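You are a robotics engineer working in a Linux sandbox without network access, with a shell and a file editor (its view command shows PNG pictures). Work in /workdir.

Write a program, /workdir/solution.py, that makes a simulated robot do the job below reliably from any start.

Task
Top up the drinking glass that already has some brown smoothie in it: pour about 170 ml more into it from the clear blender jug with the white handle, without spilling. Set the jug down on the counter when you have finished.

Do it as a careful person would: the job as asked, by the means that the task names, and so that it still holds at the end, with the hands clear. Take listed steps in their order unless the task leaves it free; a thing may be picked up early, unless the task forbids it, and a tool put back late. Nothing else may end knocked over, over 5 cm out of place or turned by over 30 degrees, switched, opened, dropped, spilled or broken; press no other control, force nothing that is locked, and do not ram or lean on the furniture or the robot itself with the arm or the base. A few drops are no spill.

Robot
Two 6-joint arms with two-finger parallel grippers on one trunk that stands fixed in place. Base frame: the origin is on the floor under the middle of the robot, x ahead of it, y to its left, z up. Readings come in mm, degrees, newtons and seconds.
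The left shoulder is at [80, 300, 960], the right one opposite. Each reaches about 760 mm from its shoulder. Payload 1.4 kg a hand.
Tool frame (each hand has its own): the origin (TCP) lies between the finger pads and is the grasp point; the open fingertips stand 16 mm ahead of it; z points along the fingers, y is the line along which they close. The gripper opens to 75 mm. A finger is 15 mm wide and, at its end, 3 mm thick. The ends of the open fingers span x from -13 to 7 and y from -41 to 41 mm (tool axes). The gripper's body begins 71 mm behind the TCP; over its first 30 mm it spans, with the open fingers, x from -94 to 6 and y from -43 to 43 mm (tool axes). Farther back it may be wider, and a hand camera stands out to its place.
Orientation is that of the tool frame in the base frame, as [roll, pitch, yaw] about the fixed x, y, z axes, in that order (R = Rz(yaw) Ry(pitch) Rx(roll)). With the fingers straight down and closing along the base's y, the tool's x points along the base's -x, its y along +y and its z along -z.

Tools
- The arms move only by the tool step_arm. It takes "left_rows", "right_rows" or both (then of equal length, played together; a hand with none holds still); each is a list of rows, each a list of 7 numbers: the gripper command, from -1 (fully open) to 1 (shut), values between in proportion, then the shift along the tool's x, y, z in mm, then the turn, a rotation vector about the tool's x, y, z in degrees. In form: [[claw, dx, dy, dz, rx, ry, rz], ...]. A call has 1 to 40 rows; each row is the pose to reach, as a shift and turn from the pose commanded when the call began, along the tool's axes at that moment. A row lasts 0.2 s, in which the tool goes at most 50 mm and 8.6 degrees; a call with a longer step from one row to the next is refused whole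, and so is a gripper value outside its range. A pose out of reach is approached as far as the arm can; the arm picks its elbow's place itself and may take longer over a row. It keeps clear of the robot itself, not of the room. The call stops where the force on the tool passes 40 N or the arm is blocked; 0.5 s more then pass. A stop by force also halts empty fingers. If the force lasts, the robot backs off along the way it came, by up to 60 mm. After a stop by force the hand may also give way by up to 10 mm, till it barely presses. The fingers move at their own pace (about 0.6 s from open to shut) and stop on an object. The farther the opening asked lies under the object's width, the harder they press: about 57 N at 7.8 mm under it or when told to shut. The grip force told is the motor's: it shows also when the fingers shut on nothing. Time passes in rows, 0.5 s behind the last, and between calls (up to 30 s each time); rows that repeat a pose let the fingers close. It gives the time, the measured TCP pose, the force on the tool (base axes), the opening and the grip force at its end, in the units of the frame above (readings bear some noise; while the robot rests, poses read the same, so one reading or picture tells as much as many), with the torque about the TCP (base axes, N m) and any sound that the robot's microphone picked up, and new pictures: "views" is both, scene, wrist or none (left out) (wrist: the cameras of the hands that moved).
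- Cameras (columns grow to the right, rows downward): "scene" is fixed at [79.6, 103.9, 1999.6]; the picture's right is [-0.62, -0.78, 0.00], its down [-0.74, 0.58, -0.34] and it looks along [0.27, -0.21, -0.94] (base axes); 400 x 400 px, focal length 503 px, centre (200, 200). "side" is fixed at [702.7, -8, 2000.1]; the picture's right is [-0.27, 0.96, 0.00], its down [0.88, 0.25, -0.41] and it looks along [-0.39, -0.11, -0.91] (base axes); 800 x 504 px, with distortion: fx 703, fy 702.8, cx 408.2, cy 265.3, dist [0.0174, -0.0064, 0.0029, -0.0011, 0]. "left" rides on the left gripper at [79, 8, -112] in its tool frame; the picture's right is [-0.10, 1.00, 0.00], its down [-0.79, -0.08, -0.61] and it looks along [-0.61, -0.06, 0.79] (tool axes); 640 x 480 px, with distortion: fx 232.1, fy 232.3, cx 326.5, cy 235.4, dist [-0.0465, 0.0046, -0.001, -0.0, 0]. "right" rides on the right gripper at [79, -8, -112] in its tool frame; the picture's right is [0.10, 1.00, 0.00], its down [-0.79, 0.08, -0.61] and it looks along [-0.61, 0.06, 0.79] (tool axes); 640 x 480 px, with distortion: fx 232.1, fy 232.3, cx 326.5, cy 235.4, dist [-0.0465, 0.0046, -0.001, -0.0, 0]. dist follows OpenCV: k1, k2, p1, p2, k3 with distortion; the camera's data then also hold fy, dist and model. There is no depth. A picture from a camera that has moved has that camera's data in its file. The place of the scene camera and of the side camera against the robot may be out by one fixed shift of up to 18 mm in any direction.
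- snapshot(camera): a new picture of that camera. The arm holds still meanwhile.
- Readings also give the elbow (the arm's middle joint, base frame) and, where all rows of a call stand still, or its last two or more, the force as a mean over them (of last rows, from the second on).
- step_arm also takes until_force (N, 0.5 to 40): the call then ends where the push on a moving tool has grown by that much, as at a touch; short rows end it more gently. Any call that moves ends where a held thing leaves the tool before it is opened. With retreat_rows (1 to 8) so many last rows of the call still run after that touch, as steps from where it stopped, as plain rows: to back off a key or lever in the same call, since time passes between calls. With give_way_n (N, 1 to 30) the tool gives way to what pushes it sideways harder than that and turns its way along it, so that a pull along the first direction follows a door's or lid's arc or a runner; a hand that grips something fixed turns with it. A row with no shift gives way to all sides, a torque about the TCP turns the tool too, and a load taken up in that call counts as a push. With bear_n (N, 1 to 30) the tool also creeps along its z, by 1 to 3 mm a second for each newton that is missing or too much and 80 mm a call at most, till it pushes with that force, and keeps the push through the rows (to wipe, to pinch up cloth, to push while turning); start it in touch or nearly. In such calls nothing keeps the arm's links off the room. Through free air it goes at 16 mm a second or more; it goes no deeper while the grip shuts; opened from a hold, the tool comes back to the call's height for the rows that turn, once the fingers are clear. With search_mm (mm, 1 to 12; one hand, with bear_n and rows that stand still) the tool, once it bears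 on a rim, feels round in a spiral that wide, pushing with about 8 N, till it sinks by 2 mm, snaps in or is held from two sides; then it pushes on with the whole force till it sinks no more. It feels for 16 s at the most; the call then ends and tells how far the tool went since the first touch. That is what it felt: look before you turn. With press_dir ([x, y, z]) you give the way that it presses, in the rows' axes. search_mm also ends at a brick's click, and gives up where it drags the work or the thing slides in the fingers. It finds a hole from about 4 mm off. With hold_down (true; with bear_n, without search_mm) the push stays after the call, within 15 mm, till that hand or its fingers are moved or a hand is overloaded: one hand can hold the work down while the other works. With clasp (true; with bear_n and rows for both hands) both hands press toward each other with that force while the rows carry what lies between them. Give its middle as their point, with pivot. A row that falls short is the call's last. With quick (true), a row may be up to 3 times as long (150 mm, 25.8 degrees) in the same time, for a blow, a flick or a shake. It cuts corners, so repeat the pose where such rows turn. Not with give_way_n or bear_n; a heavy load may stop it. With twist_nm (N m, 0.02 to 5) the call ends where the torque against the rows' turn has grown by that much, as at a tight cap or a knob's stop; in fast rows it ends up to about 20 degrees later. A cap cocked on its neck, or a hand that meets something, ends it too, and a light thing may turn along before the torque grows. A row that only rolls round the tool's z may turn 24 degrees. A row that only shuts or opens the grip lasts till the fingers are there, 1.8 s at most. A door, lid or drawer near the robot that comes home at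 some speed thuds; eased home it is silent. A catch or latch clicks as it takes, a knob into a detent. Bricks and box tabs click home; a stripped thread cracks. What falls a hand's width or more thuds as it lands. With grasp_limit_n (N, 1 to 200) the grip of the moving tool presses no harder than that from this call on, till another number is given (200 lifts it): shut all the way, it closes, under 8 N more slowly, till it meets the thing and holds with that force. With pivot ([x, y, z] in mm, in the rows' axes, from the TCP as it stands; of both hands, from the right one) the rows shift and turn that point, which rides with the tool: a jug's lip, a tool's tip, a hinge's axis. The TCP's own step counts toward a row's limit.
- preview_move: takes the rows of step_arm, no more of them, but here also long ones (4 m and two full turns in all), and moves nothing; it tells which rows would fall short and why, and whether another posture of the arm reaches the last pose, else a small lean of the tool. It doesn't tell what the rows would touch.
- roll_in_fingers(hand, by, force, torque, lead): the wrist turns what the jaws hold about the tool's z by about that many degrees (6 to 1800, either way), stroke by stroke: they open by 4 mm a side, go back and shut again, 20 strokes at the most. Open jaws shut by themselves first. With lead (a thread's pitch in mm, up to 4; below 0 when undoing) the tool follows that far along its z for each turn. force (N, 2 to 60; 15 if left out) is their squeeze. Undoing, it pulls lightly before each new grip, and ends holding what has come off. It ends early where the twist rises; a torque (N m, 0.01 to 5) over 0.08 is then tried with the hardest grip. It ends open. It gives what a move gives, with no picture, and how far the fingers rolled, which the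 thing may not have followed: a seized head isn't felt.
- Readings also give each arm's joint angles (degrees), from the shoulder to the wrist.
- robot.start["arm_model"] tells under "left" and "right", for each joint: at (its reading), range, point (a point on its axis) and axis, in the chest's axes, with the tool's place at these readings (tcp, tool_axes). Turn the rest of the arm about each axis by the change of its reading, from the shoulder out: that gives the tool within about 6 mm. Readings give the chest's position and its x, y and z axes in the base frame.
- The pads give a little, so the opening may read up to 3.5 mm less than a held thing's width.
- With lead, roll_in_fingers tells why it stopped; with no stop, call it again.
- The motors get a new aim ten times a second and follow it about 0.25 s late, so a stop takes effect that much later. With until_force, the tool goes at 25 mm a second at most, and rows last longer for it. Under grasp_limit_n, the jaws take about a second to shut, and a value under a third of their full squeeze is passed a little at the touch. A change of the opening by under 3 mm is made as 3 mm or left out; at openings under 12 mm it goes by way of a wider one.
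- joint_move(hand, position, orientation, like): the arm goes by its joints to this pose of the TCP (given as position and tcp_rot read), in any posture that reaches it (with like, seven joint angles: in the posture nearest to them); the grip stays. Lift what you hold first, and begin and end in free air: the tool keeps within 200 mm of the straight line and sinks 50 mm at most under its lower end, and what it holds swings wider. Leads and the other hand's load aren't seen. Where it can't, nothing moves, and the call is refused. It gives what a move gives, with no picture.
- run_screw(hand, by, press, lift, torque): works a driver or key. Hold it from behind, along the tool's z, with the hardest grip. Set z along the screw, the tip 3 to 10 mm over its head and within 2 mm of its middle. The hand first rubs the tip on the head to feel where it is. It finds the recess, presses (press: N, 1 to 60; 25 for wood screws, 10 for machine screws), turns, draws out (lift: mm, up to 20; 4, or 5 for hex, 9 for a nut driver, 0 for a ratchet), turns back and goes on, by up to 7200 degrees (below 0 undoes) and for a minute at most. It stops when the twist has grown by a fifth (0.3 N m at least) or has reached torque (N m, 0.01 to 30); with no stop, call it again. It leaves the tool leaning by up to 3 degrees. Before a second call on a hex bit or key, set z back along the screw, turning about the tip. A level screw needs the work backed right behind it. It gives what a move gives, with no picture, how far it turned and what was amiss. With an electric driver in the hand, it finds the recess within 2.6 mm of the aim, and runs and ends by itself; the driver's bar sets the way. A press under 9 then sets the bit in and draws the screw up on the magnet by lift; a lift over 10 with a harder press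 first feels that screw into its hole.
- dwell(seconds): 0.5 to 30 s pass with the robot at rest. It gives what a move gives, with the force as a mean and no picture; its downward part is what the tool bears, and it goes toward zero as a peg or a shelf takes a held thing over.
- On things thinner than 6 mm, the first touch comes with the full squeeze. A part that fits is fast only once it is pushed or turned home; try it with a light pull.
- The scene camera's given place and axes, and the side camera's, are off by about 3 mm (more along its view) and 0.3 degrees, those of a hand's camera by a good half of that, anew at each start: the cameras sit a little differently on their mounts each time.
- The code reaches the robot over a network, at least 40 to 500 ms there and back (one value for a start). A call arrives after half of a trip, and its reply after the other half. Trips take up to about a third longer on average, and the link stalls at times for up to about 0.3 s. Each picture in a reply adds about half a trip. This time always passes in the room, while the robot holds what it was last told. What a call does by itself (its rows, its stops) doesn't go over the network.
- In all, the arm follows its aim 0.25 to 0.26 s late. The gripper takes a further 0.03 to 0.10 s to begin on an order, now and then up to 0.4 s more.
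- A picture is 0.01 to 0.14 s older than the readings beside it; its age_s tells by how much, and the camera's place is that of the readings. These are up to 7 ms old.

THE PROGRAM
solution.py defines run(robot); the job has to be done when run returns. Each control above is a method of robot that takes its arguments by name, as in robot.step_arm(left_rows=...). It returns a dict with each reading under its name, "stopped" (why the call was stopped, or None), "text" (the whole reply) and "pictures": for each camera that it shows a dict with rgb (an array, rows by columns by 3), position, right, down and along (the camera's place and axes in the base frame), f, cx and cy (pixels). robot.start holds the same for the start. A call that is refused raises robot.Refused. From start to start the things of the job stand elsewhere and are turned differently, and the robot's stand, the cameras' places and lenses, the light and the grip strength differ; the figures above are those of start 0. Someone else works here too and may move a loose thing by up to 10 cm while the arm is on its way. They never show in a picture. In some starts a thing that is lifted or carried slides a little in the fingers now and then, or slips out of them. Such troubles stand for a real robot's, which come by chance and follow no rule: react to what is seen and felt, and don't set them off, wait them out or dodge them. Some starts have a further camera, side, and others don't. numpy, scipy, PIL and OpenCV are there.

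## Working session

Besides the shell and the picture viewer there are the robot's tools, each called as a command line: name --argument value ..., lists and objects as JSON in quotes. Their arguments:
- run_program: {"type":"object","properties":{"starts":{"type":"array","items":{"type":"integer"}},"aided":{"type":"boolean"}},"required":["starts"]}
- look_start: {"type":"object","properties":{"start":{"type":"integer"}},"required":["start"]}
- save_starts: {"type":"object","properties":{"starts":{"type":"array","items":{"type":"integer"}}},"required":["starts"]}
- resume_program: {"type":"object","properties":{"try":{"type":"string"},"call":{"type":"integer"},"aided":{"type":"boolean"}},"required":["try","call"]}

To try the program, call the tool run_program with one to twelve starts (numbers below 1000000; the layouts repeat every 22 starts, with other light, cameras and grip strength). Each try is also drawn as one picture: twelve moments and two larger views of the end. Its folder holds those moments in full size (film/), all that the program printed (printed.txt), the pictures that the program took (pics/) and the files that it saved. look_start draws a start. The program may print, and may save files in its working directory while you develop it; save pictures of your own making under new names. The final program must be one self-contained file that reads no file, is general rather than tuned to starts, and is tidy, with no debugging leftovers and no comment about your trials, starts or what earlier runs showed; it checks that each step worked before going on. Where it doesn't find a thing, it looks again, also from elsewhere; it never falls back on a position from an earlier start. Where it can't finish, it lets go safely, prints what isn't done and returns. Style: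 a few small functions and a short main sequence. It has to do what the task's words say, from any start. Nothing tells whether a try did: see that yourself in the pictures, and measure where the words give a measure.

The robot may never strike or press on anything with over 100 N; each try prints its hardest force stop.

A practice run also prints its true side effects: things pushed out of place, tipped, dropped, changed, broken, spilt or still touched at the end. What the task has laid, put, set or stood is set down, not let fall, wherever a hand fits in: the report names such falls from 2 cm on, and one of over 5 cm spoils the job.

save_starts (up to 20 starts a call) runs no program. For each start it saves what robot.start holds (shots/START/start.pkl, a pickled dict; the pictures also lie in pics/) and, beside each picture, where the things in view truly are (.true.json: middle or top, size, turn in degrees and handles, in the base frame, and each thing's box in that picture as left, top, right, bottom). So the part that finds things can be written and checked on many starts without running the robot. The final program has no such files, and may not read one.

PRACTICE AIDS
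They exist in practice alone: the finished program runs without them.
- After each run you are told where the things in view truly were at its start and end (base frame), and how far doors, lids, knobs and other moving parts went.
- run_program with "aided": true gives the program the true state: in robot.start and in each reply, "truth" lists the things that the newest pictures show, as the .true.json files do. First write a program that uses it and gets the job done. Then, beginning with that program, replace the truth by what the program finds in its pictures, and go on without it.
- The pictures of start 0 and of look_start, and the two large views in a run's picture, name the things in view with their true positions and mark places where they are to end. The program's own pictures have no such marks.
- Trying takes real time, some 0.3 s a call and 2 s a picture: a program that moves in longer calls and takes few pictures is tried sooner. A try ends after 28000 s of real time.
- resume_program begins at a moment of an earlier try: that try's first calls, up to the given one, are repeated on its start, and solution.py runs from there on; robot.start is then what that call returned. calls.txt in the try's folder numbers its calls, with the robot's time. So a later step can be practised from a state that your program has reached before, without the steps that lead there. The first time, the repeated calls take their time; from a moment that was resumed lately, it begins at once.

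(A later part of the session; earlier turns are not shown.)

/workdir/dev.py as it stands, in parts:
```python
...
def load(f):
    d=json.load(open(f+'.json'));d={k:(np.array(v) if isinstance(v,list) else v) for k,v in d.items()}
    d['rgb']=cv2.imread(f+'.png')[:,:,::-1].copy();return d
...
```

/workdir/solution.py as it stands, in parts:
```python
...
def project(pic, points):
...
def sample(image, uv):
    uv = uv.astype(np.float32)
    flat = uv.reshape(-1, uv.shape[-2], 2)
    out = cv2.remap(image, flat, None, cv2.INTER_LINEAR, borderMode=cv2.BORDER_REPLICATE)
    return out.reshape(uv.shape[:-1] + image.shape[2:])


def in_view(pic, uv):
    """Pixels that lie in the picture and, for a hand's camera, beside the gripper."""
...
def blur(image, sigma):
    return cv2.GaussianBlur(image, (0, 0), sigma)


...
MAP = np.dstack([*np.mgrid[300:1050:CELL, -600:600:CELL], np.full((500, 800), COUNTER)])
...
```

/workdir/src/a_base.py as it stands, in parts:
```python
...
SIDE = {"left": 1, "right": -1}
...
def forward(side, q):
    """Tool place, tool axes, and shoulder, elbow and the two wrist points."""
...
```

```bash
cd /workdir; cat grid.py dev.py; for s in 0 1 3 4 5 6 7 8 9 11 13 16; do echo == $s; cut -c1-220 runs/012_start$s/log.txt; done; ls runs/012_start0 runs/012_start0/pics
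```

```text
import sys,cv2,numpy as np,os
# usage: grid.py out cols scale files...
out,cols,sc=sys.argv[1],int(sys.argv[2]),float(sys.argv[3])
ims=[]
for f in sys.argv[4:]:
    im=cv2.imread(f);im=cv2.resize(im,None,fx=sc,fy=sc,interpolation=cv2.INTER_AREA if sc<1 else cv2.INTER_CUBIC)
    cv2.putText(im,os.path.basename(f)[:-4],(3,14),0,0.5,(0,0,255),1);ims.append(im)
H=max(i.shape[0] for i in ims);W=max(i.shape[1] for i in ims)
ims=[np.pad(i,((0,H-i.shape[0]),(0,W-i.shape[1]),(0,0))) for i in ims]
while len(ims)%cols: ims.append(0*ims[0])
cv2.imwrite(out,np.vstack([np.hstack(ims[i:i+cols]) for i in range(0,len(ims),cols)]))
from lib import *
import json
def load(f):
    d=json.load(open(f+'.json'));d={k:(np.array(v) if isinstance(v,list) else v) for k,v in d.items()}
    d['rgb']=cv2.imread(f+'.png')[:,:,::-1].copy();return d
def proj(pic,P):
    d=np.asarray(P,float)-pic['position'];z=d@pic['along'];x=d@pic['right']/z;y=d@pic['down']/z
    if 'dist' in pic:
        k1,k2,p1,p2,k3=pic['dist'];r=x*x+y*y;k=1+r*(k1+r*(k2+r*k3))
        x,y=x*k+2*p1*x*y+p2*(r+2*x*x),y*k+p1*(r+2*y*y)+2*p2*x*y
    return np.stack([pic['cx']+pic['f']*x,pic['cy']+pic.get('fy',pic['f'])*y],-1)
def plane(pic,o,u,v,ur,vr,s):
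    U,V=np.meshgrid(np.arange(ur[0],ur[1],1/s),np.arange(vr[1],vr[0],-1/s))
    m=proj(pic,np.asarray(o)+U[...,None]*u+V[...,None]*v).astype(np.float32)
    im=cv2.remap(pic['rgb'][:,:,::-1].copy(),m[...,0],m[...,1],cv2.INTER_CUBIC)
    return im
def gridlines(im,ur,vr,s,st=20):
    for u in range(int(np.ceil(ur[0]/st))*st,ur[1],st):
        for v in range(int(np.ceil(vr[0]/st))*st,vr[1],st):
            cv2.circle(im,(int((u-ur[0])*s),int((vr[1]-v)*s)),1,(0,0,255),-1)
        cv2.putText(im,str(u),(int((u-ur[0])*s)-10,12),0,.35,(255,0,0))
    for v in range(int(np.ceil(vr[0]/st))*st,vr[1],st): cv2.putText(im,str(v),(0,int((vr[1]-v)*s)+4),0,.35,(255,0,0))
    return im
== 0
left (array([-1.4, -0.3,  3. , -4. ,  3.9,  0.7]), array([-0.5, -7.6, -7.8, -4. ,  3.6,  1.2]))
right (array([  8.7,  17.4, -11.2,   2.7,  -0.7,  -1.2]), array([-6.1, 15.5, -2.5,  4. , -1.4, -1.3]))
near (array([-5.6,  8. , -3.2,  3.5,  1. , -0.5]), array([-9.6, 13.6, -1.5,  3.5,  0.8, -1. ]))
pre (array([-8.6,  9.7, -3.8,  3.3,  1. ,  0.4]), None)
glass (array([-3.2,  6.2, -8.5,  2.4,  4.8,  1.2]), array([  0.8,  18.7, -10.7,   3. ,   5.6,   1.2]))
[451.0, -132.0, 1063.0] [451.0, -132.0, 1063.0]
[437.0, 62.0, 997.0] [437.0, 62.0, 997.0]
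== 1
left (array([-4.3, -4.5,  1. ,  1.6,  1.1,  0.8]), array([-7.2, -4.9, -0.5,  0.8,  0.8,  0.9]))
right (array([-1.7, -3.7, -3.8,  0. ,  0. , -0. ]), array([-13.1,  -3. ,   0.7,  -0.9,  -1.1,  -1.2]))
near (array([-5.8, -6.9,  1. ,  0.9, -0.5,  1.1]), array([-5.4, -5.5, -0.1,  1.5, -0.4,  1.7]))
pre (array([-4.8, -6.8, -0.6,  0.5, -0.2,  1.6]), None)
glass (array([-5. , -5.9,  0.1,  1.1, -0.4,  1.4]), array([-5.2, -4.2,  0.5,  1.3, -0.3,  1.5]))
[455.0, -89.0, 1063.0] [455.0, -89.0, 1063.0]
[515.0, 88.0, 997.0] [515.0, 88.0, 997.0]
== 3
left (array([ 7.9, -2.6,  1.4, -1.7,  0.8, -2.1]), array([  5.1, -11.8,  -7. ,  -1.4,   0. ,  -1.3]))
right (array([14. , -4.2, -7.3,  0. , -0. ,  0. ]), array([ -6.2, -10.4,   0.5,  -0.9,  -1.5,  -0.5]))
near (array([ -6.1, -22.4,   6. ,  -0.3,  -1.7,  -0.5]), array([ -4.5, -12.8,  -1. ,   0.1,  -1. ,  -0.4]))
pre (array([ -4.2, -13.7,  -3.8,   0.1,  -1.2,  -0.1]), None)
glass (array([ 3.5,  2. , -5.1,  1.8,  1.8, -1.8]), array([ 6.1,  4.5, -7.4,  2.3,  2. , -1.6]))
[521.0, -297.0, 1063.0] [521.0, -297.0, 1063.0]
[547.0, 56.0, 997.0] [547.0, 56.0, 997.0]
== 4
left (array([  2. , -12.8,  -1.5,  -2.9,   1.2,  -0.8]), array([  0.7, -20.4,  -5.4,  -2.2,   0. ,  -0.4]))
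right (array([  6.8, -10.9,  -5. ,  -0. ,   0. ,  -0. ]), array([ -8.6, -20. ,   8.9,  -5.6,  -3.2,   0.3]))
near (array([  3.5, -30.3,  16.8,  -1.2,  -6.4,   0.2]), array([-2.5, -9. ,  7.1, -1.5, -5.8,  0.5]))
glass (array([ -3.4, -11. ,  -2.1,   0.4,   2.3,  -0.7]), array([-1.2, -4.7, -8.4,  1.1,  2.8, -0.6]))
[522.0, -184.0, 1063.0] [522.0, -184.0, 1063.0]
[685.0, 74.0, 997.0] [685.0, 74.0, 997.0]
== 5
left (array([0., 0., 0., 0., 0., 0.]), array([-13.3,   1.9,   4.7,   2. ,  -2.4,   1.4]))
right (array([-11.5,   0.7,  -1.2,   0. ,   0. ,  -0. ]), array([-8.4,  5. ,  2.5, -0. , -1.6, -0.1]))
near (array([-6.5,  9.8, 16.3, -2.9, -2.7,  1.3]), array([-15.5,  -5.8,   1.3,  -2.5,  -2.9,   1. ]))
pre (array([-9. , -8.5,  5.9, -2.9, -2.6,  0.8]), None)
glass (array([-8.2, -2.2,  5. , -0.8, -3. ,  1.1]), array([-12.4,  -3.9,   3.9,  -0.9,  -3. ,   1.4]))
[640.0, -109.0, 1063.0] [640.0, -109.0, 1063.0]
[597.0, 157.0, 997.0] [597.0, 157.0, 997.0]
== 6
left (array([-0.1, -2.5,  0.6, -1.4,  3. ,  1.6]), array([-4. , -6.9, -4.1, -2.2,  2.3,  1.7]))
right (array([ 8. ,  0.1, -5.8, -0. , -0. ,  0. ]), array([ 0.4,  1.4, -2.1, -0.1, -3.3,  1.6]))
near (array([-0.1,  4.3, -5.6,  1.8,  1.9,  2. ]), array([-3.4,  4.6, -5.6,  2.5,  1.8,  1.9]))
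pre (array([-3.3,  5.3, -8.5,  1.7,  2.2,  2. ]), None)
glass (array([-4.8,  3.2, -5.3,  1.2,  2.9,  1.9]), array([-4.1,  3.5, -5.2,  1.2,  3. ,  2.2]))
[499.0, -85.0, 1063.0] [499.0, -85.0, 1063.0]
[467.0, 123.0, 997.0] [467.0, 123.0, 997.0]
== 7
left (array([15.5,  9.8, -0.9,  2.6,  0.2, -0.2]), array([17.2,  3.6, -2.1,  2.4, -0.1,  0. ]))
right (array([14.2, -0.8, -6.2,  0. ,  0. , -0. ]), array([15.2, 15.9, -1.4, -1.8, -1.1, -0.1]))
near (array([17.6,  7.3,  5.7,  1.3, -2.5, -0.1]), array([14.4, 14.2, -2.3, -0.8, -1.2,  0.1]))
pre (array([16.2, 15.4,  0.4, -0.3, -0.9, -0.4]), None)
glass (array([15.9, -0.3, -0.2,  1.6, -1.4,  0.1]), array([14.4,  1.8, -1.5,  2. , -1. ,  0.5]))
[583.0, -163.0, 1063.0] [583.0, -163.0, 1063.0]
[698.0, 181.0, 997.0] [698.0, 181.0, 997.0]
== 8
left (array([0., 0., 0., 0., 0., 0.]), array([ -1.5, -14.8,  -5.2,   1. ,   2. ,   0.8]))
right (array([  3.1, -13.9,  -3.2,  -0. ,   0. ,  -0. ]), array([-13.1,  -6.8,   3.1,  -0.3,  -2.5,  -0.5]))
near (array([-16.3, -20.7,  17.3,   2. ,  -2.2,  -0.2]), array([-11.9,  -8.9,   2.2,   1.2,  -1.3,   0. ]))
pre (array([-11.3,  -9.9,   2.9,   1. ,  -1.5,   0.2]), array([-13.2, -10. ,   3.5,   1. ,  -1.2,   0.4]))
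glass (array([ -2. , -21.6,  -5. ,   1.3,   0.4,   1.4]), array([ -0. , -11.5,  -6. ,   2.6,   1.7,   1.3]))
[572.0, -111.0, 1063.0] [572.0, -111.0, 1063.0]
[646.0, 198.0, 997.0] [646.0, 198.0, 997.0]
== 9
left (array([-7.9, -7.6, -3.8,  1. , -0.7, -1.8]), array([-12.4, -10.4,  -4.7,   2.5,  -1.6,  -0.7]))
right (array([-10. , -13.8,  -5.2,   0. ,   0. ,  -0. ]), None)
glass (array([-10.5,  -5.6,  -1.8,   1.7,  -1.7,  -1. ]), array([-12.9,  -5. ,  -3.9,   1.7,  -1.4,  -0.8]))
[499.0, -82.0, 1063.0] [499.0, -82.0, 1063.0]
[642.0, 155.0, 997.0] [642.0, 155.0, 997.0]
== 11
left (array([-2.9, -9.3,  1.1, -2.7,  2.2,  0.1]), array([ -1.1, -17.6,  -7.9,  -2.4,   1.6,   0.4]))
right (array([  4.4,   3.6, -11.5,   0.1,  -1. ,   0.9]), array([-4. ,  1.9, -3.8, -0. , -1.3,  0.6]))
near (array([-5.2, -0.9, -5.3,  2.1,  2.1,  0.3]), None)
pre (array([-4. , -1.7, -6.6,  2. ,  2.2,  0.3]), None)
glass (array([-5.2, -7.9, -4.8,  0.4,  2.8,  0.4]), array([-6.4, -1.8, -8.3,  1. ,  3.4,  0.5]))
[435.0, -259.0, 1063.0] [435.0, -259.0, 1063.0]
[638.0, 80.0, 997.0] [638.0, 80.0, 997.0]
== 13
left (array([  9. , -18.4,  -2.2,  -4. ,   2.3,  -0.2]), array([ 11.8, -30.9,  -8.5,  -4.2,   1.7,   0.3]))
right (array([ 18.4, -15.1,  -6.8,   0. ,   0. ,  -0. ]), array([ 2.2, -2.5, -0.7, -0.3, -1.1,  0.9]))
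near (array([  5.3, -11.5,  -8.2,   2. ,   3.8,  -0.1]), array([  4.2,  -6.8, -14.5,   2.9,   3.5,   0.2]))
pre (array([  5.9,  -7.9, -15.2,   2.5,   3.5,   0. ]), None)
glass (array([  5.2, -12.6, -12.3,   1.2,   4.1,   0.1]), array([  3.2, -10.6, -10.1,   1.5,   4.2,   0.3]))
[560.0, -232.0, 1063.0] [560.0, -232.0, 1063.0]
[595.0, -14.0, 997.0] [595.0, -14.0, 997.0]
== 16
left (array([ 4.2,  1.7,  0.3, -2.9,  1.2,  1.4]), array([ 2.5, -2.4, -2.6, -4.6,  0.4,  1. ]))
right (array([ 8.2,  9.2, -5.2,  0. , -0. , -0. ]), array([-5.7,  5.9,  5.9, -2.3, -3.6,  0.3]))
near (array([-1.2,  9.3, -3.4,  0.2,  4.2,  0.8]), array([-3.4,  8.3, -0.5,  1.3,  4.4,  0.8]))
pre (array([-2.6,  9.8, -2.3,  0.6,  4.5,  0.1]), None)
glass (array([-1. ,  4.3, -1.2, -2.3,  3. ,  0.7]), array([ 1.1,  4.2, -3. , -2. ,  3. ,  0.9]))
[511.0, -63.0, 1063.0] [511.0, -63.0, 1063.0]
[672.0, 222.0, 997.0] [672.0, 222.0, 997.0]
runs/012_start0:
calls.txt
film
film.png
log.txt
pics
printed.txt
rec.pkl
solution.py

runs/012_start0/pics:
000_left.json
000_left.png
000_right.json
000_right.png
000_scene.json
000_scene.png
000_side.json
000_side.png
002_left.json
002_left.png
005_right.json
005_right.png
007_right.json
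007_right.png
010_right.json
010_right.png
014_left.json
014_left.png
015_scene.json
015_scene.png
```

```bash
cd /workdir; cat > show.py <<'E'
import pickle,sys,cv2,numpy as np
out=sys.argv[1];keys=sys.argv[2].split(',');rows=[]
for s in sys.argv[3:]:
    r=pickle.load(open(f'runs/012_start{s}/rec.pkl','rb'));row=[]
    for k in keys:
        im=r[k]['rgb'][::-1,::-1,::-1].copy() if k in r else np.zeros((480,640,3),np.uint8)
        im=im[::-1,::-1][:340].copy()
        cv2.putText(im,f'{s} {k}',(3,14),0,0.5,(0,0,255),1);row.append(im)
    rows.append(np.hstack(row))
cv2.imwrite(out,np.vstack(rows))
E
python3 show.py v/a.png left,right,near 0 1 3 4; python3 show.py v/b.png pre,glass 0 1 5 16
```

```text
(no output)
```

View /workdir/v/a.png

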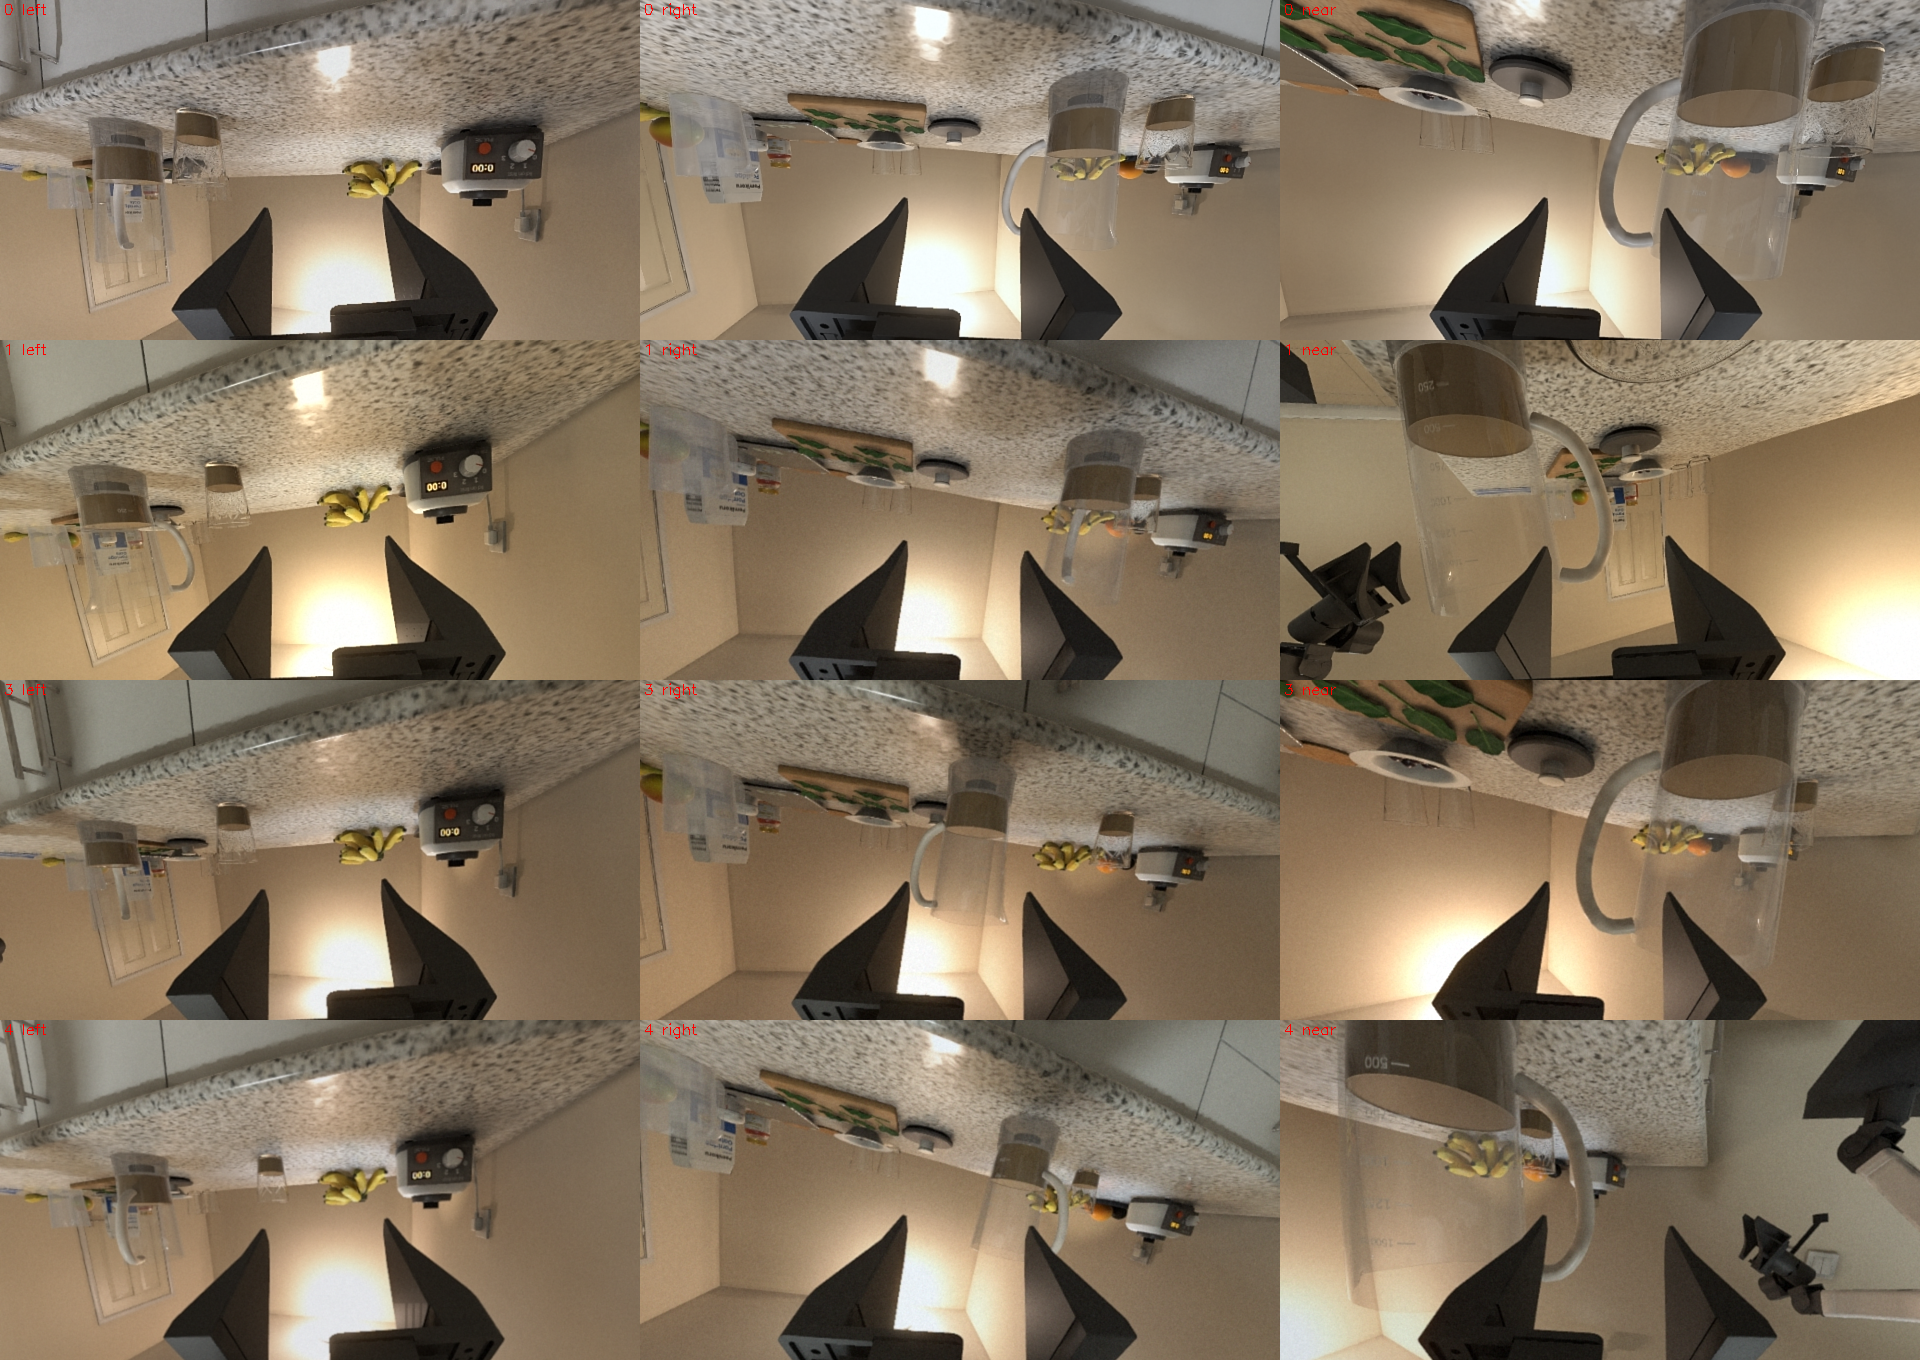

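View /workdir/v/b.png

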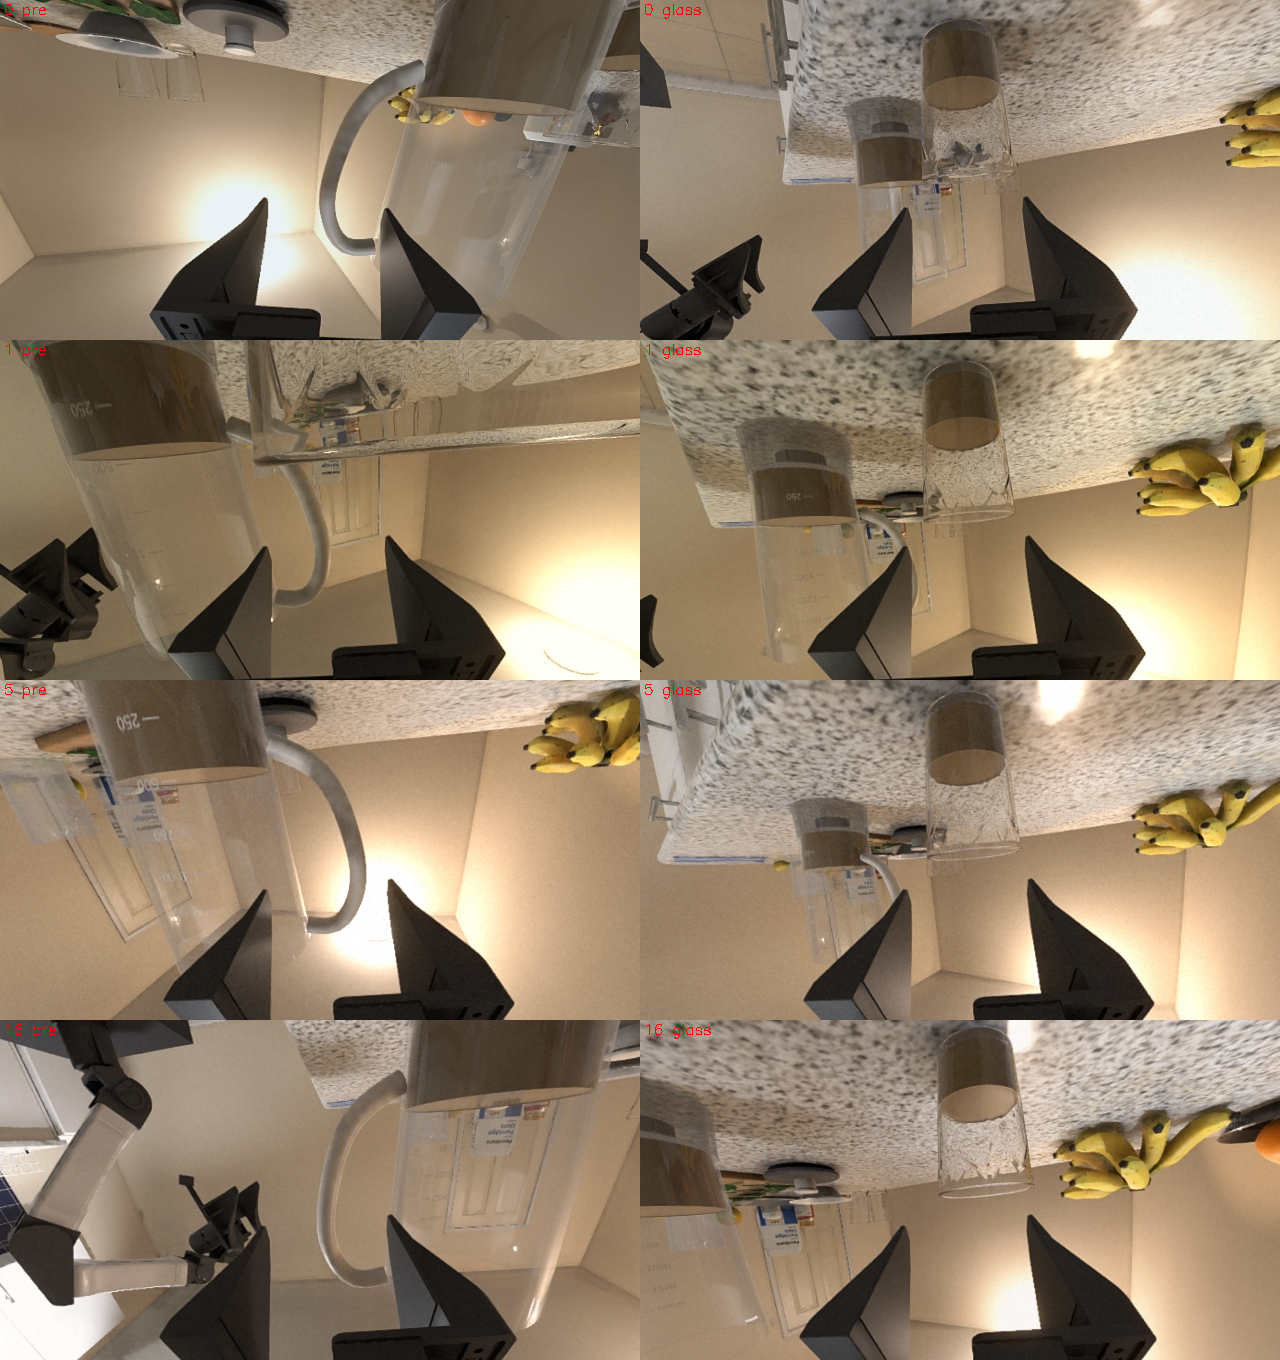

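```bash
cd /workdir; cat > mk.sh <<'E'
#!/bin/bash
# mk.sh extra.py -> solution.py ; always refreshes S.py (library only)
for f in src/[a-y]_*.py; do cat $f; echo; echo; done > S.py
if [ -n "$1" ]; then cat S.py $1 > solution.py; fi
E
chmod +x mk.sh; ./mk.sh; cat > p1.py <<'E'
from S import *
import pickle
np.set_printoptions(precision=2,suppress=True,linewidth=200)
ST=[0,1,3,4,5,6,7,8,9,11,13,16]
for s in ST:
    r=pickle.load(open(f'runs/012_start{s}/rec.pkl','rb'));jug,g=r['truth'];sh=r['model'][18:]*[1,1,0]
    out=f'{s:2d} cam {r["scene"]["position"].round()}'
    for k in ('scene','left','right','glass'):
        p=r[k];im=np.log(p['rgb']+np.float32(5))
        uv=project(p,MAP[100:330:5,200:600:5]);ok=in_view(p,uv);c=np.median(sample(blur(im,2),uv)[ok],0)
        def col(P):
            v=sample(blur(im,1),project(p,np.array([P]))[None])[0,0]-c
            return np.array([v.mean(),v[0]-v[2],v[1]-(v[0]+v[2])/2])
        out+=f' |{k} J{col(np.r_[jug[:2],1015]+sh)} G{col(np.r_[g[:2],962]+sh)}'
    print(out)
E
python3 p1.py; cat shots/0/pics/000_scene.true.json | head -c 1500
```

```text
 0 cam [  80.  104. 2000.] |scene J[-0.49  0.31  0.04] G[-0.74  0.58  0.09] |left J[-0.82  0.25  0.03] G[-0.81  0.23  0.02] |right J[-0.5   0.23  0.04] G[-0.6   0.21  0.03] |glass J[-0.9   0.25  0.03] G[-0.56  0.34  0.04]
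 1 cam [ 209.  -20. 2059.] |scene J[-0.74  0.58  0.1 ] G[-0.81  0.61  0.1 ] |left J[-0.88  0.24  0.02] G[-0.82  0.24  0.03] |right J[-0.52  0.17  0.02] G[-0.69  0.3   0.05] |glass J[-0.96  0.28  0.04] G[-1.03  0.39  0.06]
 3 cam [ 156.  123. 2026.] |scene J[-0.35  0.1   0.01] G[-0.82  0.68  0.12] |left J[-0.93  0.24  0.04] G[-1.03  0.31  0.05] |right J[-0.66  0.23  0.04] G[-0.86  0.37  0.07] |glass J[-1.01  0.39  0.05] G[-0.97  0.37  0.05]
 4 cam [ 647. -676. 1894.] |scene J[-0.49  0.22  0.01] G[-0.23  0.04 -0.02] |left J[-0.93  0.33  0.06] G[-0.84  0.3   0.06] |right J[-0.69  0.3   0.04] G[-0.86  0.35  0.06] |glass J[-0.88  0.29  0.03] G[-0.74  0.32  0.05]
 5 cam [  31.   27. 2276.] |scene J[-0.24  0.06 -0.01] G[-0.75  0.38  0.04] |left J[-0.71  0.28  0.03] G[-0.89  0.35  0.05] |right J[-0.59  0.21  0.02] G[-0.8   0.29  0.02] |glass J[-0.76  0.25  0.01] G[-1.01  0.42  0.06]
 6 cam [ 188. -575. 1900.] |scene J[-0.39  0.13  0.  ] G[-0.6   0.33  0.03] |left J[-0.79  0.19  0.02] G[-0.81  0.23  0.03] |right J[-0.52  0.16  0.03] G[-0.67  0.22  0.02] |glass J[-0.84  0.23  0.03] G[-0.54  0.27  0.04]
 7 cam [1048.   56. 1929.] |scene J[-0.36  0.18  0.  ] G[-0.64  0.53  0.08] |left J[-0.92  0.28  0.05] G[-0.85  0.29  0.04] |right J[-0.68  0.24  0.03] G[-0.84  0.31  0.04] |glass J[-0.83  0.29  0.04] G[-0.72  0.2   0.04]
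 8 cam [ 205.  -75. 2329.] |scene J[-0.69  0.6   0.1 ] G[-0.8   0.38  0.04] |left J[-0.7   0.22  0.03] G[-0.88  0.3   0.04] |right J[-0.59  0.25  0.03] G[-0.76  0.3   0.03] |glass J[-0.77  0.24  0.02] G[-0.98  0.4   0.07]
 9 cam [ 156. -494. 1940.] |scene J[-0.25  0.05 -0.  ] G[-0.5   0.37  0.04] |left J[-0.63  0.15  0.03] G[-0.84  0.24  0.05] |right J[-0.03  0.06 -0.01] G[-0.31  0.17  0.07] |glass J[-0.76  0.22  0.01] G[-0.81  0.33  0.05]
11 cam [ 301. -290. 2061.] |scene J[-0.74  0.56  0.1 ] G[-0.67  0.46  0.06] |left J[-0.97  0.28  0.02] G[-0.88  0.28  0.05] |right J[-0.73  0.21  0.03] G[-0.88  0.35  0.05] |glass J[-0.94  0.41  0.05] G[-0.62  0.34  0.04]
13 cam [ 798. -613. 1839.] |scene J[-0.37  0.17  0.01] G[-0.53  0.31  0.04] |left J[-1.    0.31  0.02] G[-0.97  0.34  0.04] |right J[-0.61  0.26  0.04] G[-0.79  0.3   0.03] |glass J[-0.85  0.27  0.02] G[-0.53  0.35  0.04]
16 cam [ 484. -308. 2089.] |scene J[-0.7   0.6   0.08] G[-0.2   0.04  0.  ] |left J[-0.74  0.19  0.02] G[-0.84  0.28  0.04] |right J[-0.65  0.29  0.04] G[-0.82  0.31  0.04] |glass J[-0.75  0.21  0.01] G[-0.28  0.24  0.02]
{"time_s": 0.0, "things": [{"name": "blender jug", "centre": [451.0, -132.0, 1063.0], "size": [205.0, 132.0, 245.0], "yaw": 111.0, "tilt": 0, "foot_top_z": [940.0, 1185.0], "handles": [[484.0, -216.0, 1117.0]], "box": [129, 98, 203, 212]}, {"name": "patterned glass", "centre": [437.0, 62.0, 997.0], "size": [84.0, 83.0, 114.0], "yaw": 128.0, "tilt": 0, "foot_top_z": [940.0, 1054.0], "box": [80, 201, 126, 250]}, {"name": "top left drawer", "centre": [574.0, 445.0, 813.0], "handles": [[330.0, 445.0, 832.0]], "moves": "slides", "axis": [-1.0, 0.0, 0.0], "now": 0.0, "shut_open": [0.0, 475.0], "box": [28, 361, 44, 375]}, {"name": "pulse button", "centre": [603.0, 540.0, 986.0], "handles":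 [[599.0, 540.0, 986.0]], "moves": "slides", "axis": [1.0, 0.0, 0.0], "now": -0.0, "shut_open": [0.0, 4.0]}, {"name": "blender speed dial", "centre": [597.0, 600.0, 993.0], "handles": [[593.0, 600.0, 993.0]], "moves": "turns", "axis": [1.0, 0.0, 0.0], "pivot": [606.0, 600.0, 993.0], "now": 0.0, "shut_open": [0.0, 135.0]}, {"name": "spinach leaf", "centre": [643.0, -413.0, 960.0], "size": [105.0, 44.0, 9.0], "yaw": -101.0, "tilt": 1, "foot_top_z": [954.0, 965.0], "box": [200, 44, 239, 64]}, {"name": "spinach leaf", "centre": [656.0, -536.0, 958.0], "size": [110.0, 44.0, 5.0], "yaw": -124.0, "tilt": 1, "foot_top_z": [954.0, 962.0], "box": [233, 19, 276, 33]}]}
```

```bash
cd /workdir; cat > p2.py <<'E'
from S import *
import pickle
ST=[0,1,3,4,5,6,7,8,9,11,13,16]
def brownness(p):
    im=blur(np.log(p['rgb']+np.float32(5)),0.8)
    uv=project(p,MAP[70:330:5,200:600:5]);ok=in_view(p,uv);im-=np.median(sample(blur(im,2),uv)[ok],0)
    dark,red=-im.mean(2),im[...,0]-im[...,2]
    return np.clip(red/0.2,0,1)*np.clip((dark-0.1)/0.4,0,1)
rows=[]
for s in [3,4,7,9,16]:
    r=pickle.load(open(f'runs/012_start{s}/rec.pkl','rb'));row=[]
    for k in ('scene','left','right'):
        b=brownness(r[k]);im=np.dstack([b*255]*3).astype(np.uint8)
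        if k=='scene': row+=[cv2.resize(r[k]['rgb'][...,::-1],(280,280)),cv2.resize(im,(280,280))]
        else: row.append(im[:280])
    rows.append(np.hstack(row))
cv2.imwrite('v/a.png',np.vstack(rows))
E
python3 p2.py
```

```text
(no output)
```

View /workdir/v/a.png

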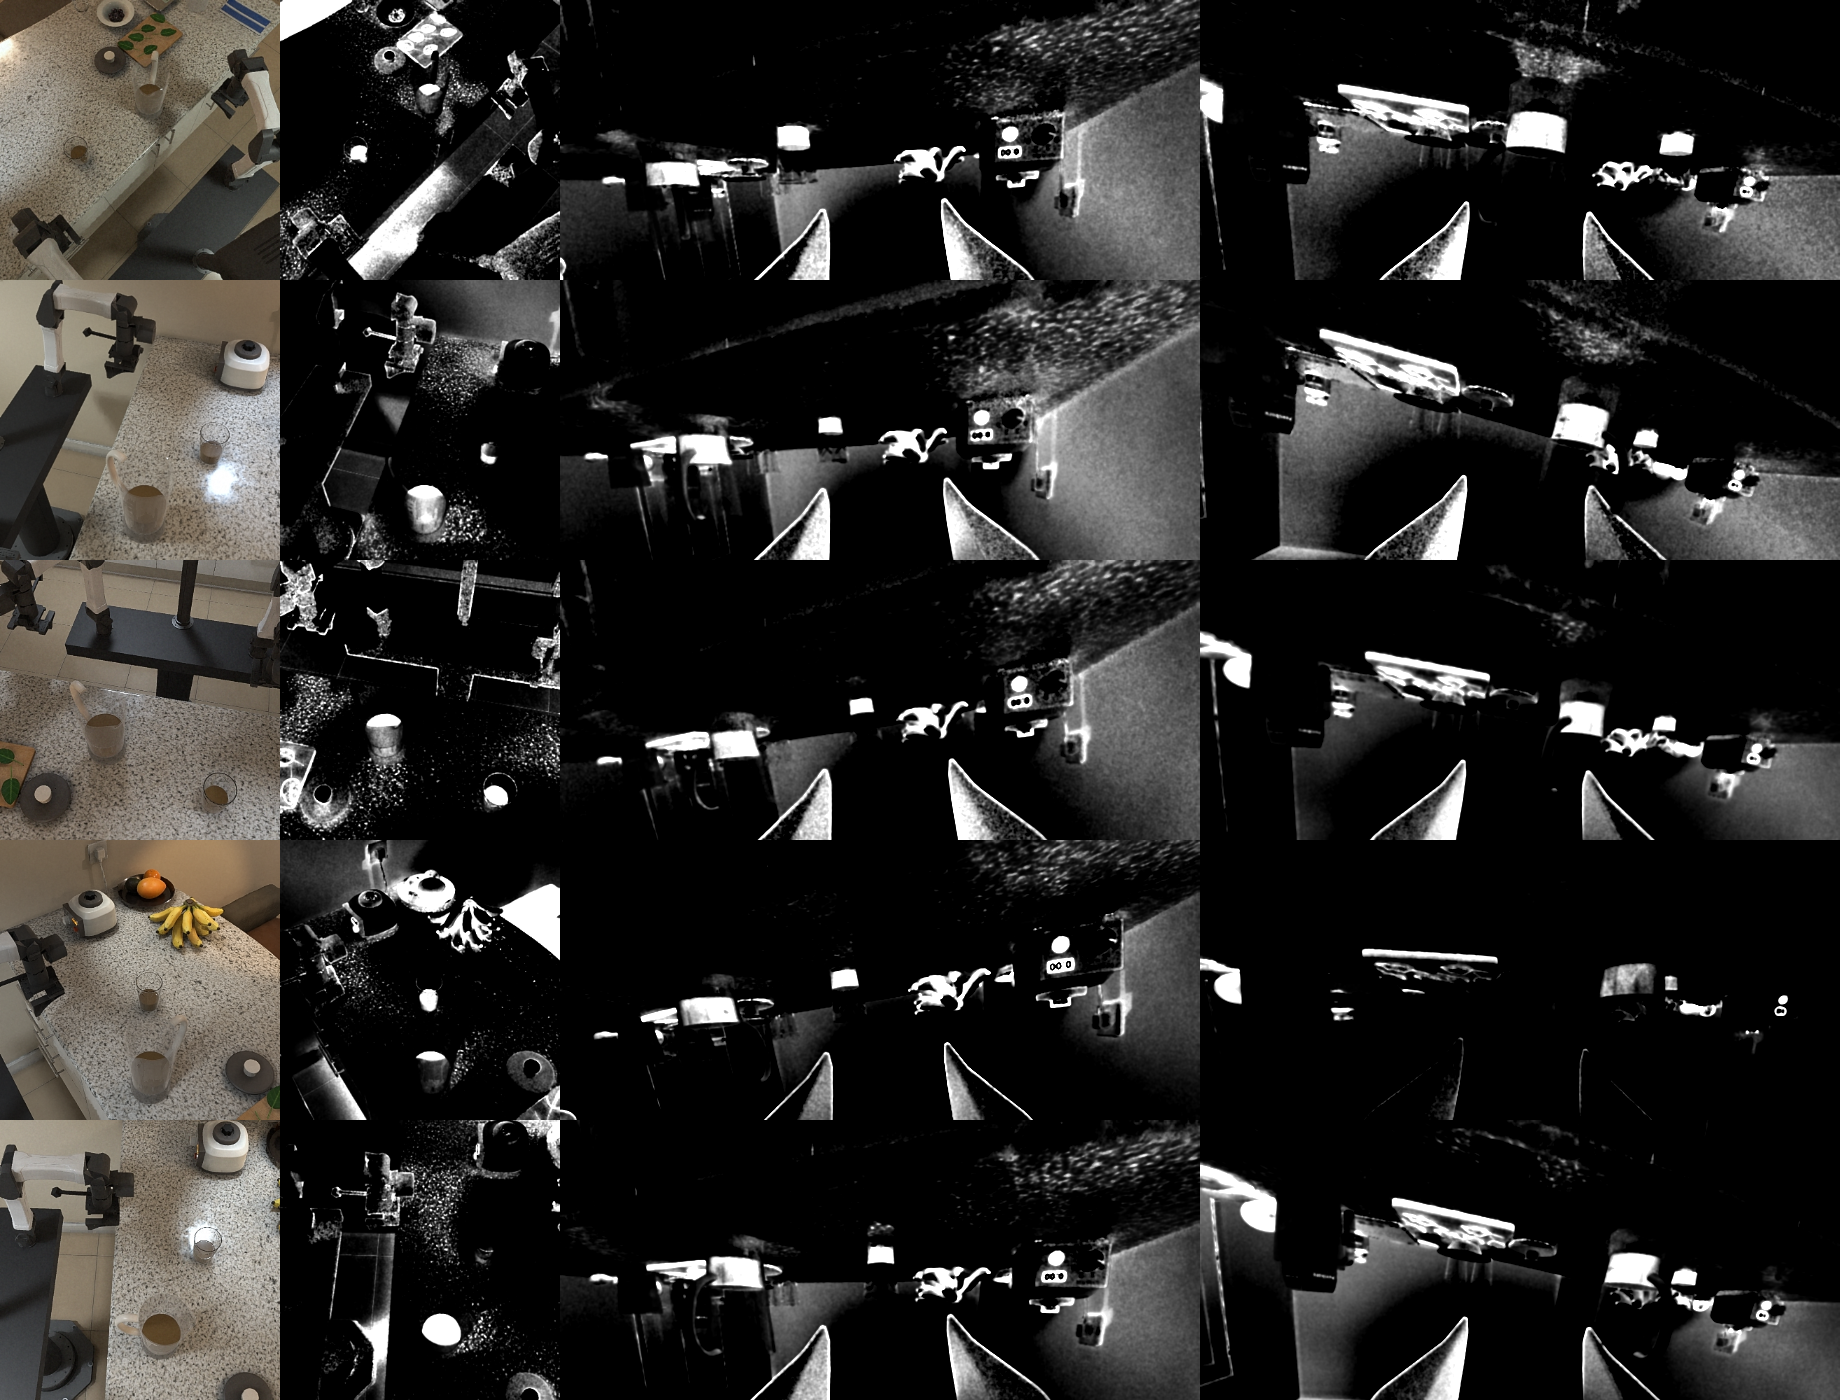

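```bash
cd /workdir; python3 show.py v/a.png left,right,near 9 11; cat runs/012_start9/calls.txt | cut -c1-200; cat runs/012_start9/printed.txt
```

```text
1 3.5 s step_arm
2 3.6 s snapshot
3 7.1 s step_arm
4 7.3 s snapshot
5 8.5 s step_arm
6 12.1 s step_arm
7 12.3 s snapshot
8 12.9 s snapshot
```

View /workdir/v/a.png

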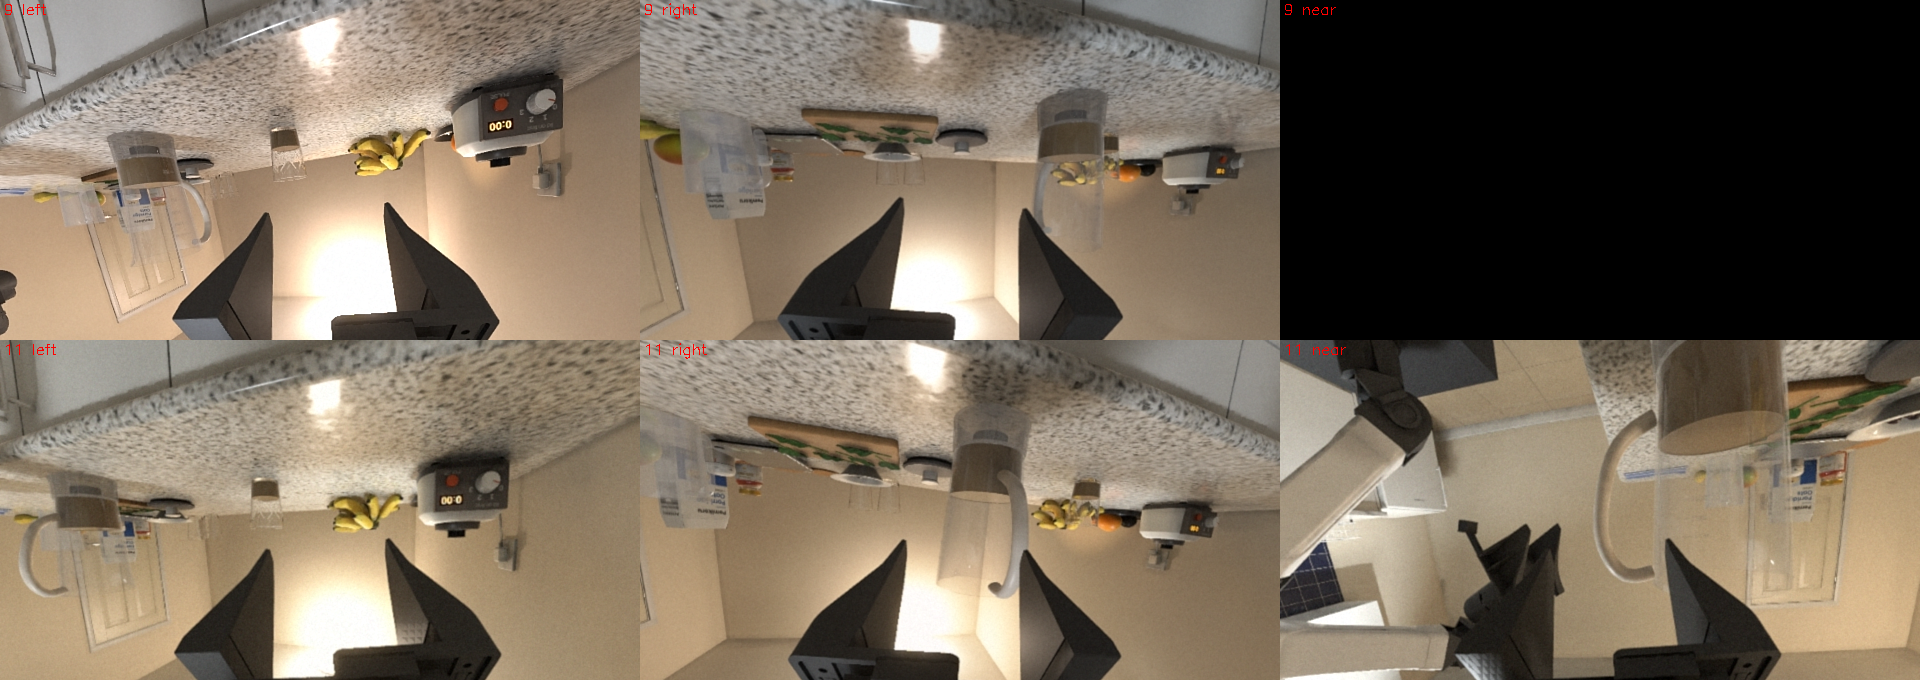

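```bash
cd /workdir; cat > p3.py <<'E'
from S import *
import pickle
np.set_printoptions(precision=2,suppress=True,linewidth=200)
for s in range(0,40,3):
    r=pickle.load(open(f'shots/{s}/start.pkl','rb'));o=''
    for n in ('left','right'):
        p,R,_=forward(SIDE[n],np.delete(r[n+'_joint angles'],2));c=r['pictures'][n]
        o+=f" {R.T@(c['position']-p)} {R.T@c['along']} {c['f']:.0f} {c['cx']:.0f} {c['cy']:.0f}"
    print(s,o,np.round(r['pictures']['scene']['position']),round(r['pictures']['scene']['f']))
print(r['pictures']['left'].keys())
r=pickle.load(open('runs/012_start0/rec.pkl','rb'))
im=r['right']['rgb'][...,::-1].copy()
cam=dict(r['right'],position=np.array([79,-8,-112.]),right=np.array([0.1,1,0])/1.005,down=np.array([-0.79,0.08,-0.61]),along=np.array([-0.61,0.06,0.79]))
im=cv2.resize(im,None,fx=2,fy=2)
for s in (1,-1):
    g=37.5
    P=np.array([(x,s*(g+y),z) for x,y,z in [(8,-1,17),(-13,-1,17),(8,4,17),(8,-1,-71),(8,22,-62),(-60,-1,-40),(-20,22,-62)]])
    cv2.polylines(im,[cv2.convexHull((2*project(cam,P)).astype(np.int32))],True,(0,0,255))
cv2.imwrite('v/a.png',im)
E
python3 p3.py
```

```text
0  [  78.69    8.64 -112.47] [-0.61 -0.06  0.79] 232 326 235 [  78.75   -7.76 -112.37] [-0.61  0.06  0.79] 232 326 235 [  80.  104. 2000.] 503
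3  [  79.02    6.87 -112.75] [-0.61 -0.06  0.79] 232 326 235 [  79.08   -7.37 -111.7 ] [-0.61  0.06  0.79] 232 326 235 [ 156.  123. 2026.] 420
6  [  78.64    8.73 -112.5 ] [-0.61 -0.06  0.79] 232 326 235 [  78.63   -8.27 -112.01] [-0.61  0.06  0.79] 232 326 235 [ 188. -575. 1900.] 550
9  [  80.07    8.24 -112.45] [-0.61 -0.06  0.79] 232 326 235 [  78.5    -7.18 -111.95] [-0.61  0.06  0.79] 232 326 235 [ 156. -494. 1940.] 550
12  [  78.2     7.31 -112.42] [-0.61 -0.06  0.79] 232 326 235 [  79.4    -8.13 -112.57] [-0.61  0.06  0.79] 232 326 235 [1133.   63. 1829.] 550
15  [  78.37    7.14 -112.88] [-0.61 -0.06  0.79] 232 326 235 [  79.41   -7.97 -112.33] [-0.61  0.06  0.79] 232 326 235 [ 666.  433. 1898.] 550
18  [  79.32    6.68 -112.37] [-0.61 -0.06  0.79] 232 326 235 [  79.36   -7.14 -111.97] [-0.61  0.06  0.79] 232 326 235 [ 730. -310. 2044.] 478
21  [  80.35    9.34 -111.57] [-0.61 -0.06  0.79] 232 326 235 [  78.15   -7.74 -112.03] [-0.61  0.06  0.79] 232 326 235 [ 193.   19. 2057.] 392
24  [  77.34    7.99 -112.23] [-0.61 -0.06  0.79] 232 326 235 [  79.61   -8.18 -112.45] [-0.61  0.06  0.79] 232 326 235 [ 514. -329. 2045.] 526
27  [  79.18    8.75 -112.75] [-0.61 -0.06  0.79] 232 326 235 [  77.94   -7.87 -111.91] [-0.61  0.06  0.79] 232 326 235 [ 404. -514. 1852.] 534
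30  [  78.27    7.2  -112.47] [-0.61 -0.06  0.79] 232 326 235 [  79.51   -8.01 -112.43] [-0.61  0.06  0.79] 232 326 235 [ 284.  281. 1944.] 491
33  [  78.27    9.15 -112.6 ] [-0.61 -0.06  0.79] 232 326 235 [  78.71   -8.38 -112.03] [-0.61  0.06  0.79] 232 326 235 [ 630. -859. 2157.] 550
36  [  78.36    8.37 -112.55] [-0.61 -0.06  0.79] 232 326 235 [  78.66   -8.05 -112.15] [-0.61  0.06  0.79] 232 326 235 [ 826. -821. 2151.] 550
39  [  77.83    8.41 -112.58] [-0.61 -0.06  0.79] 232 326 235 [  78.92   -8.73 -112.02] [-0.61  0.06  0.79] 232 326 235 [ 262.   15. 1999.] 550
dict_keys(['position', 'right', 'down', 'along', 'f', 'cx', 'cy', 'fy', 'dist', 'model', 'age_s', 'rgb'])
```

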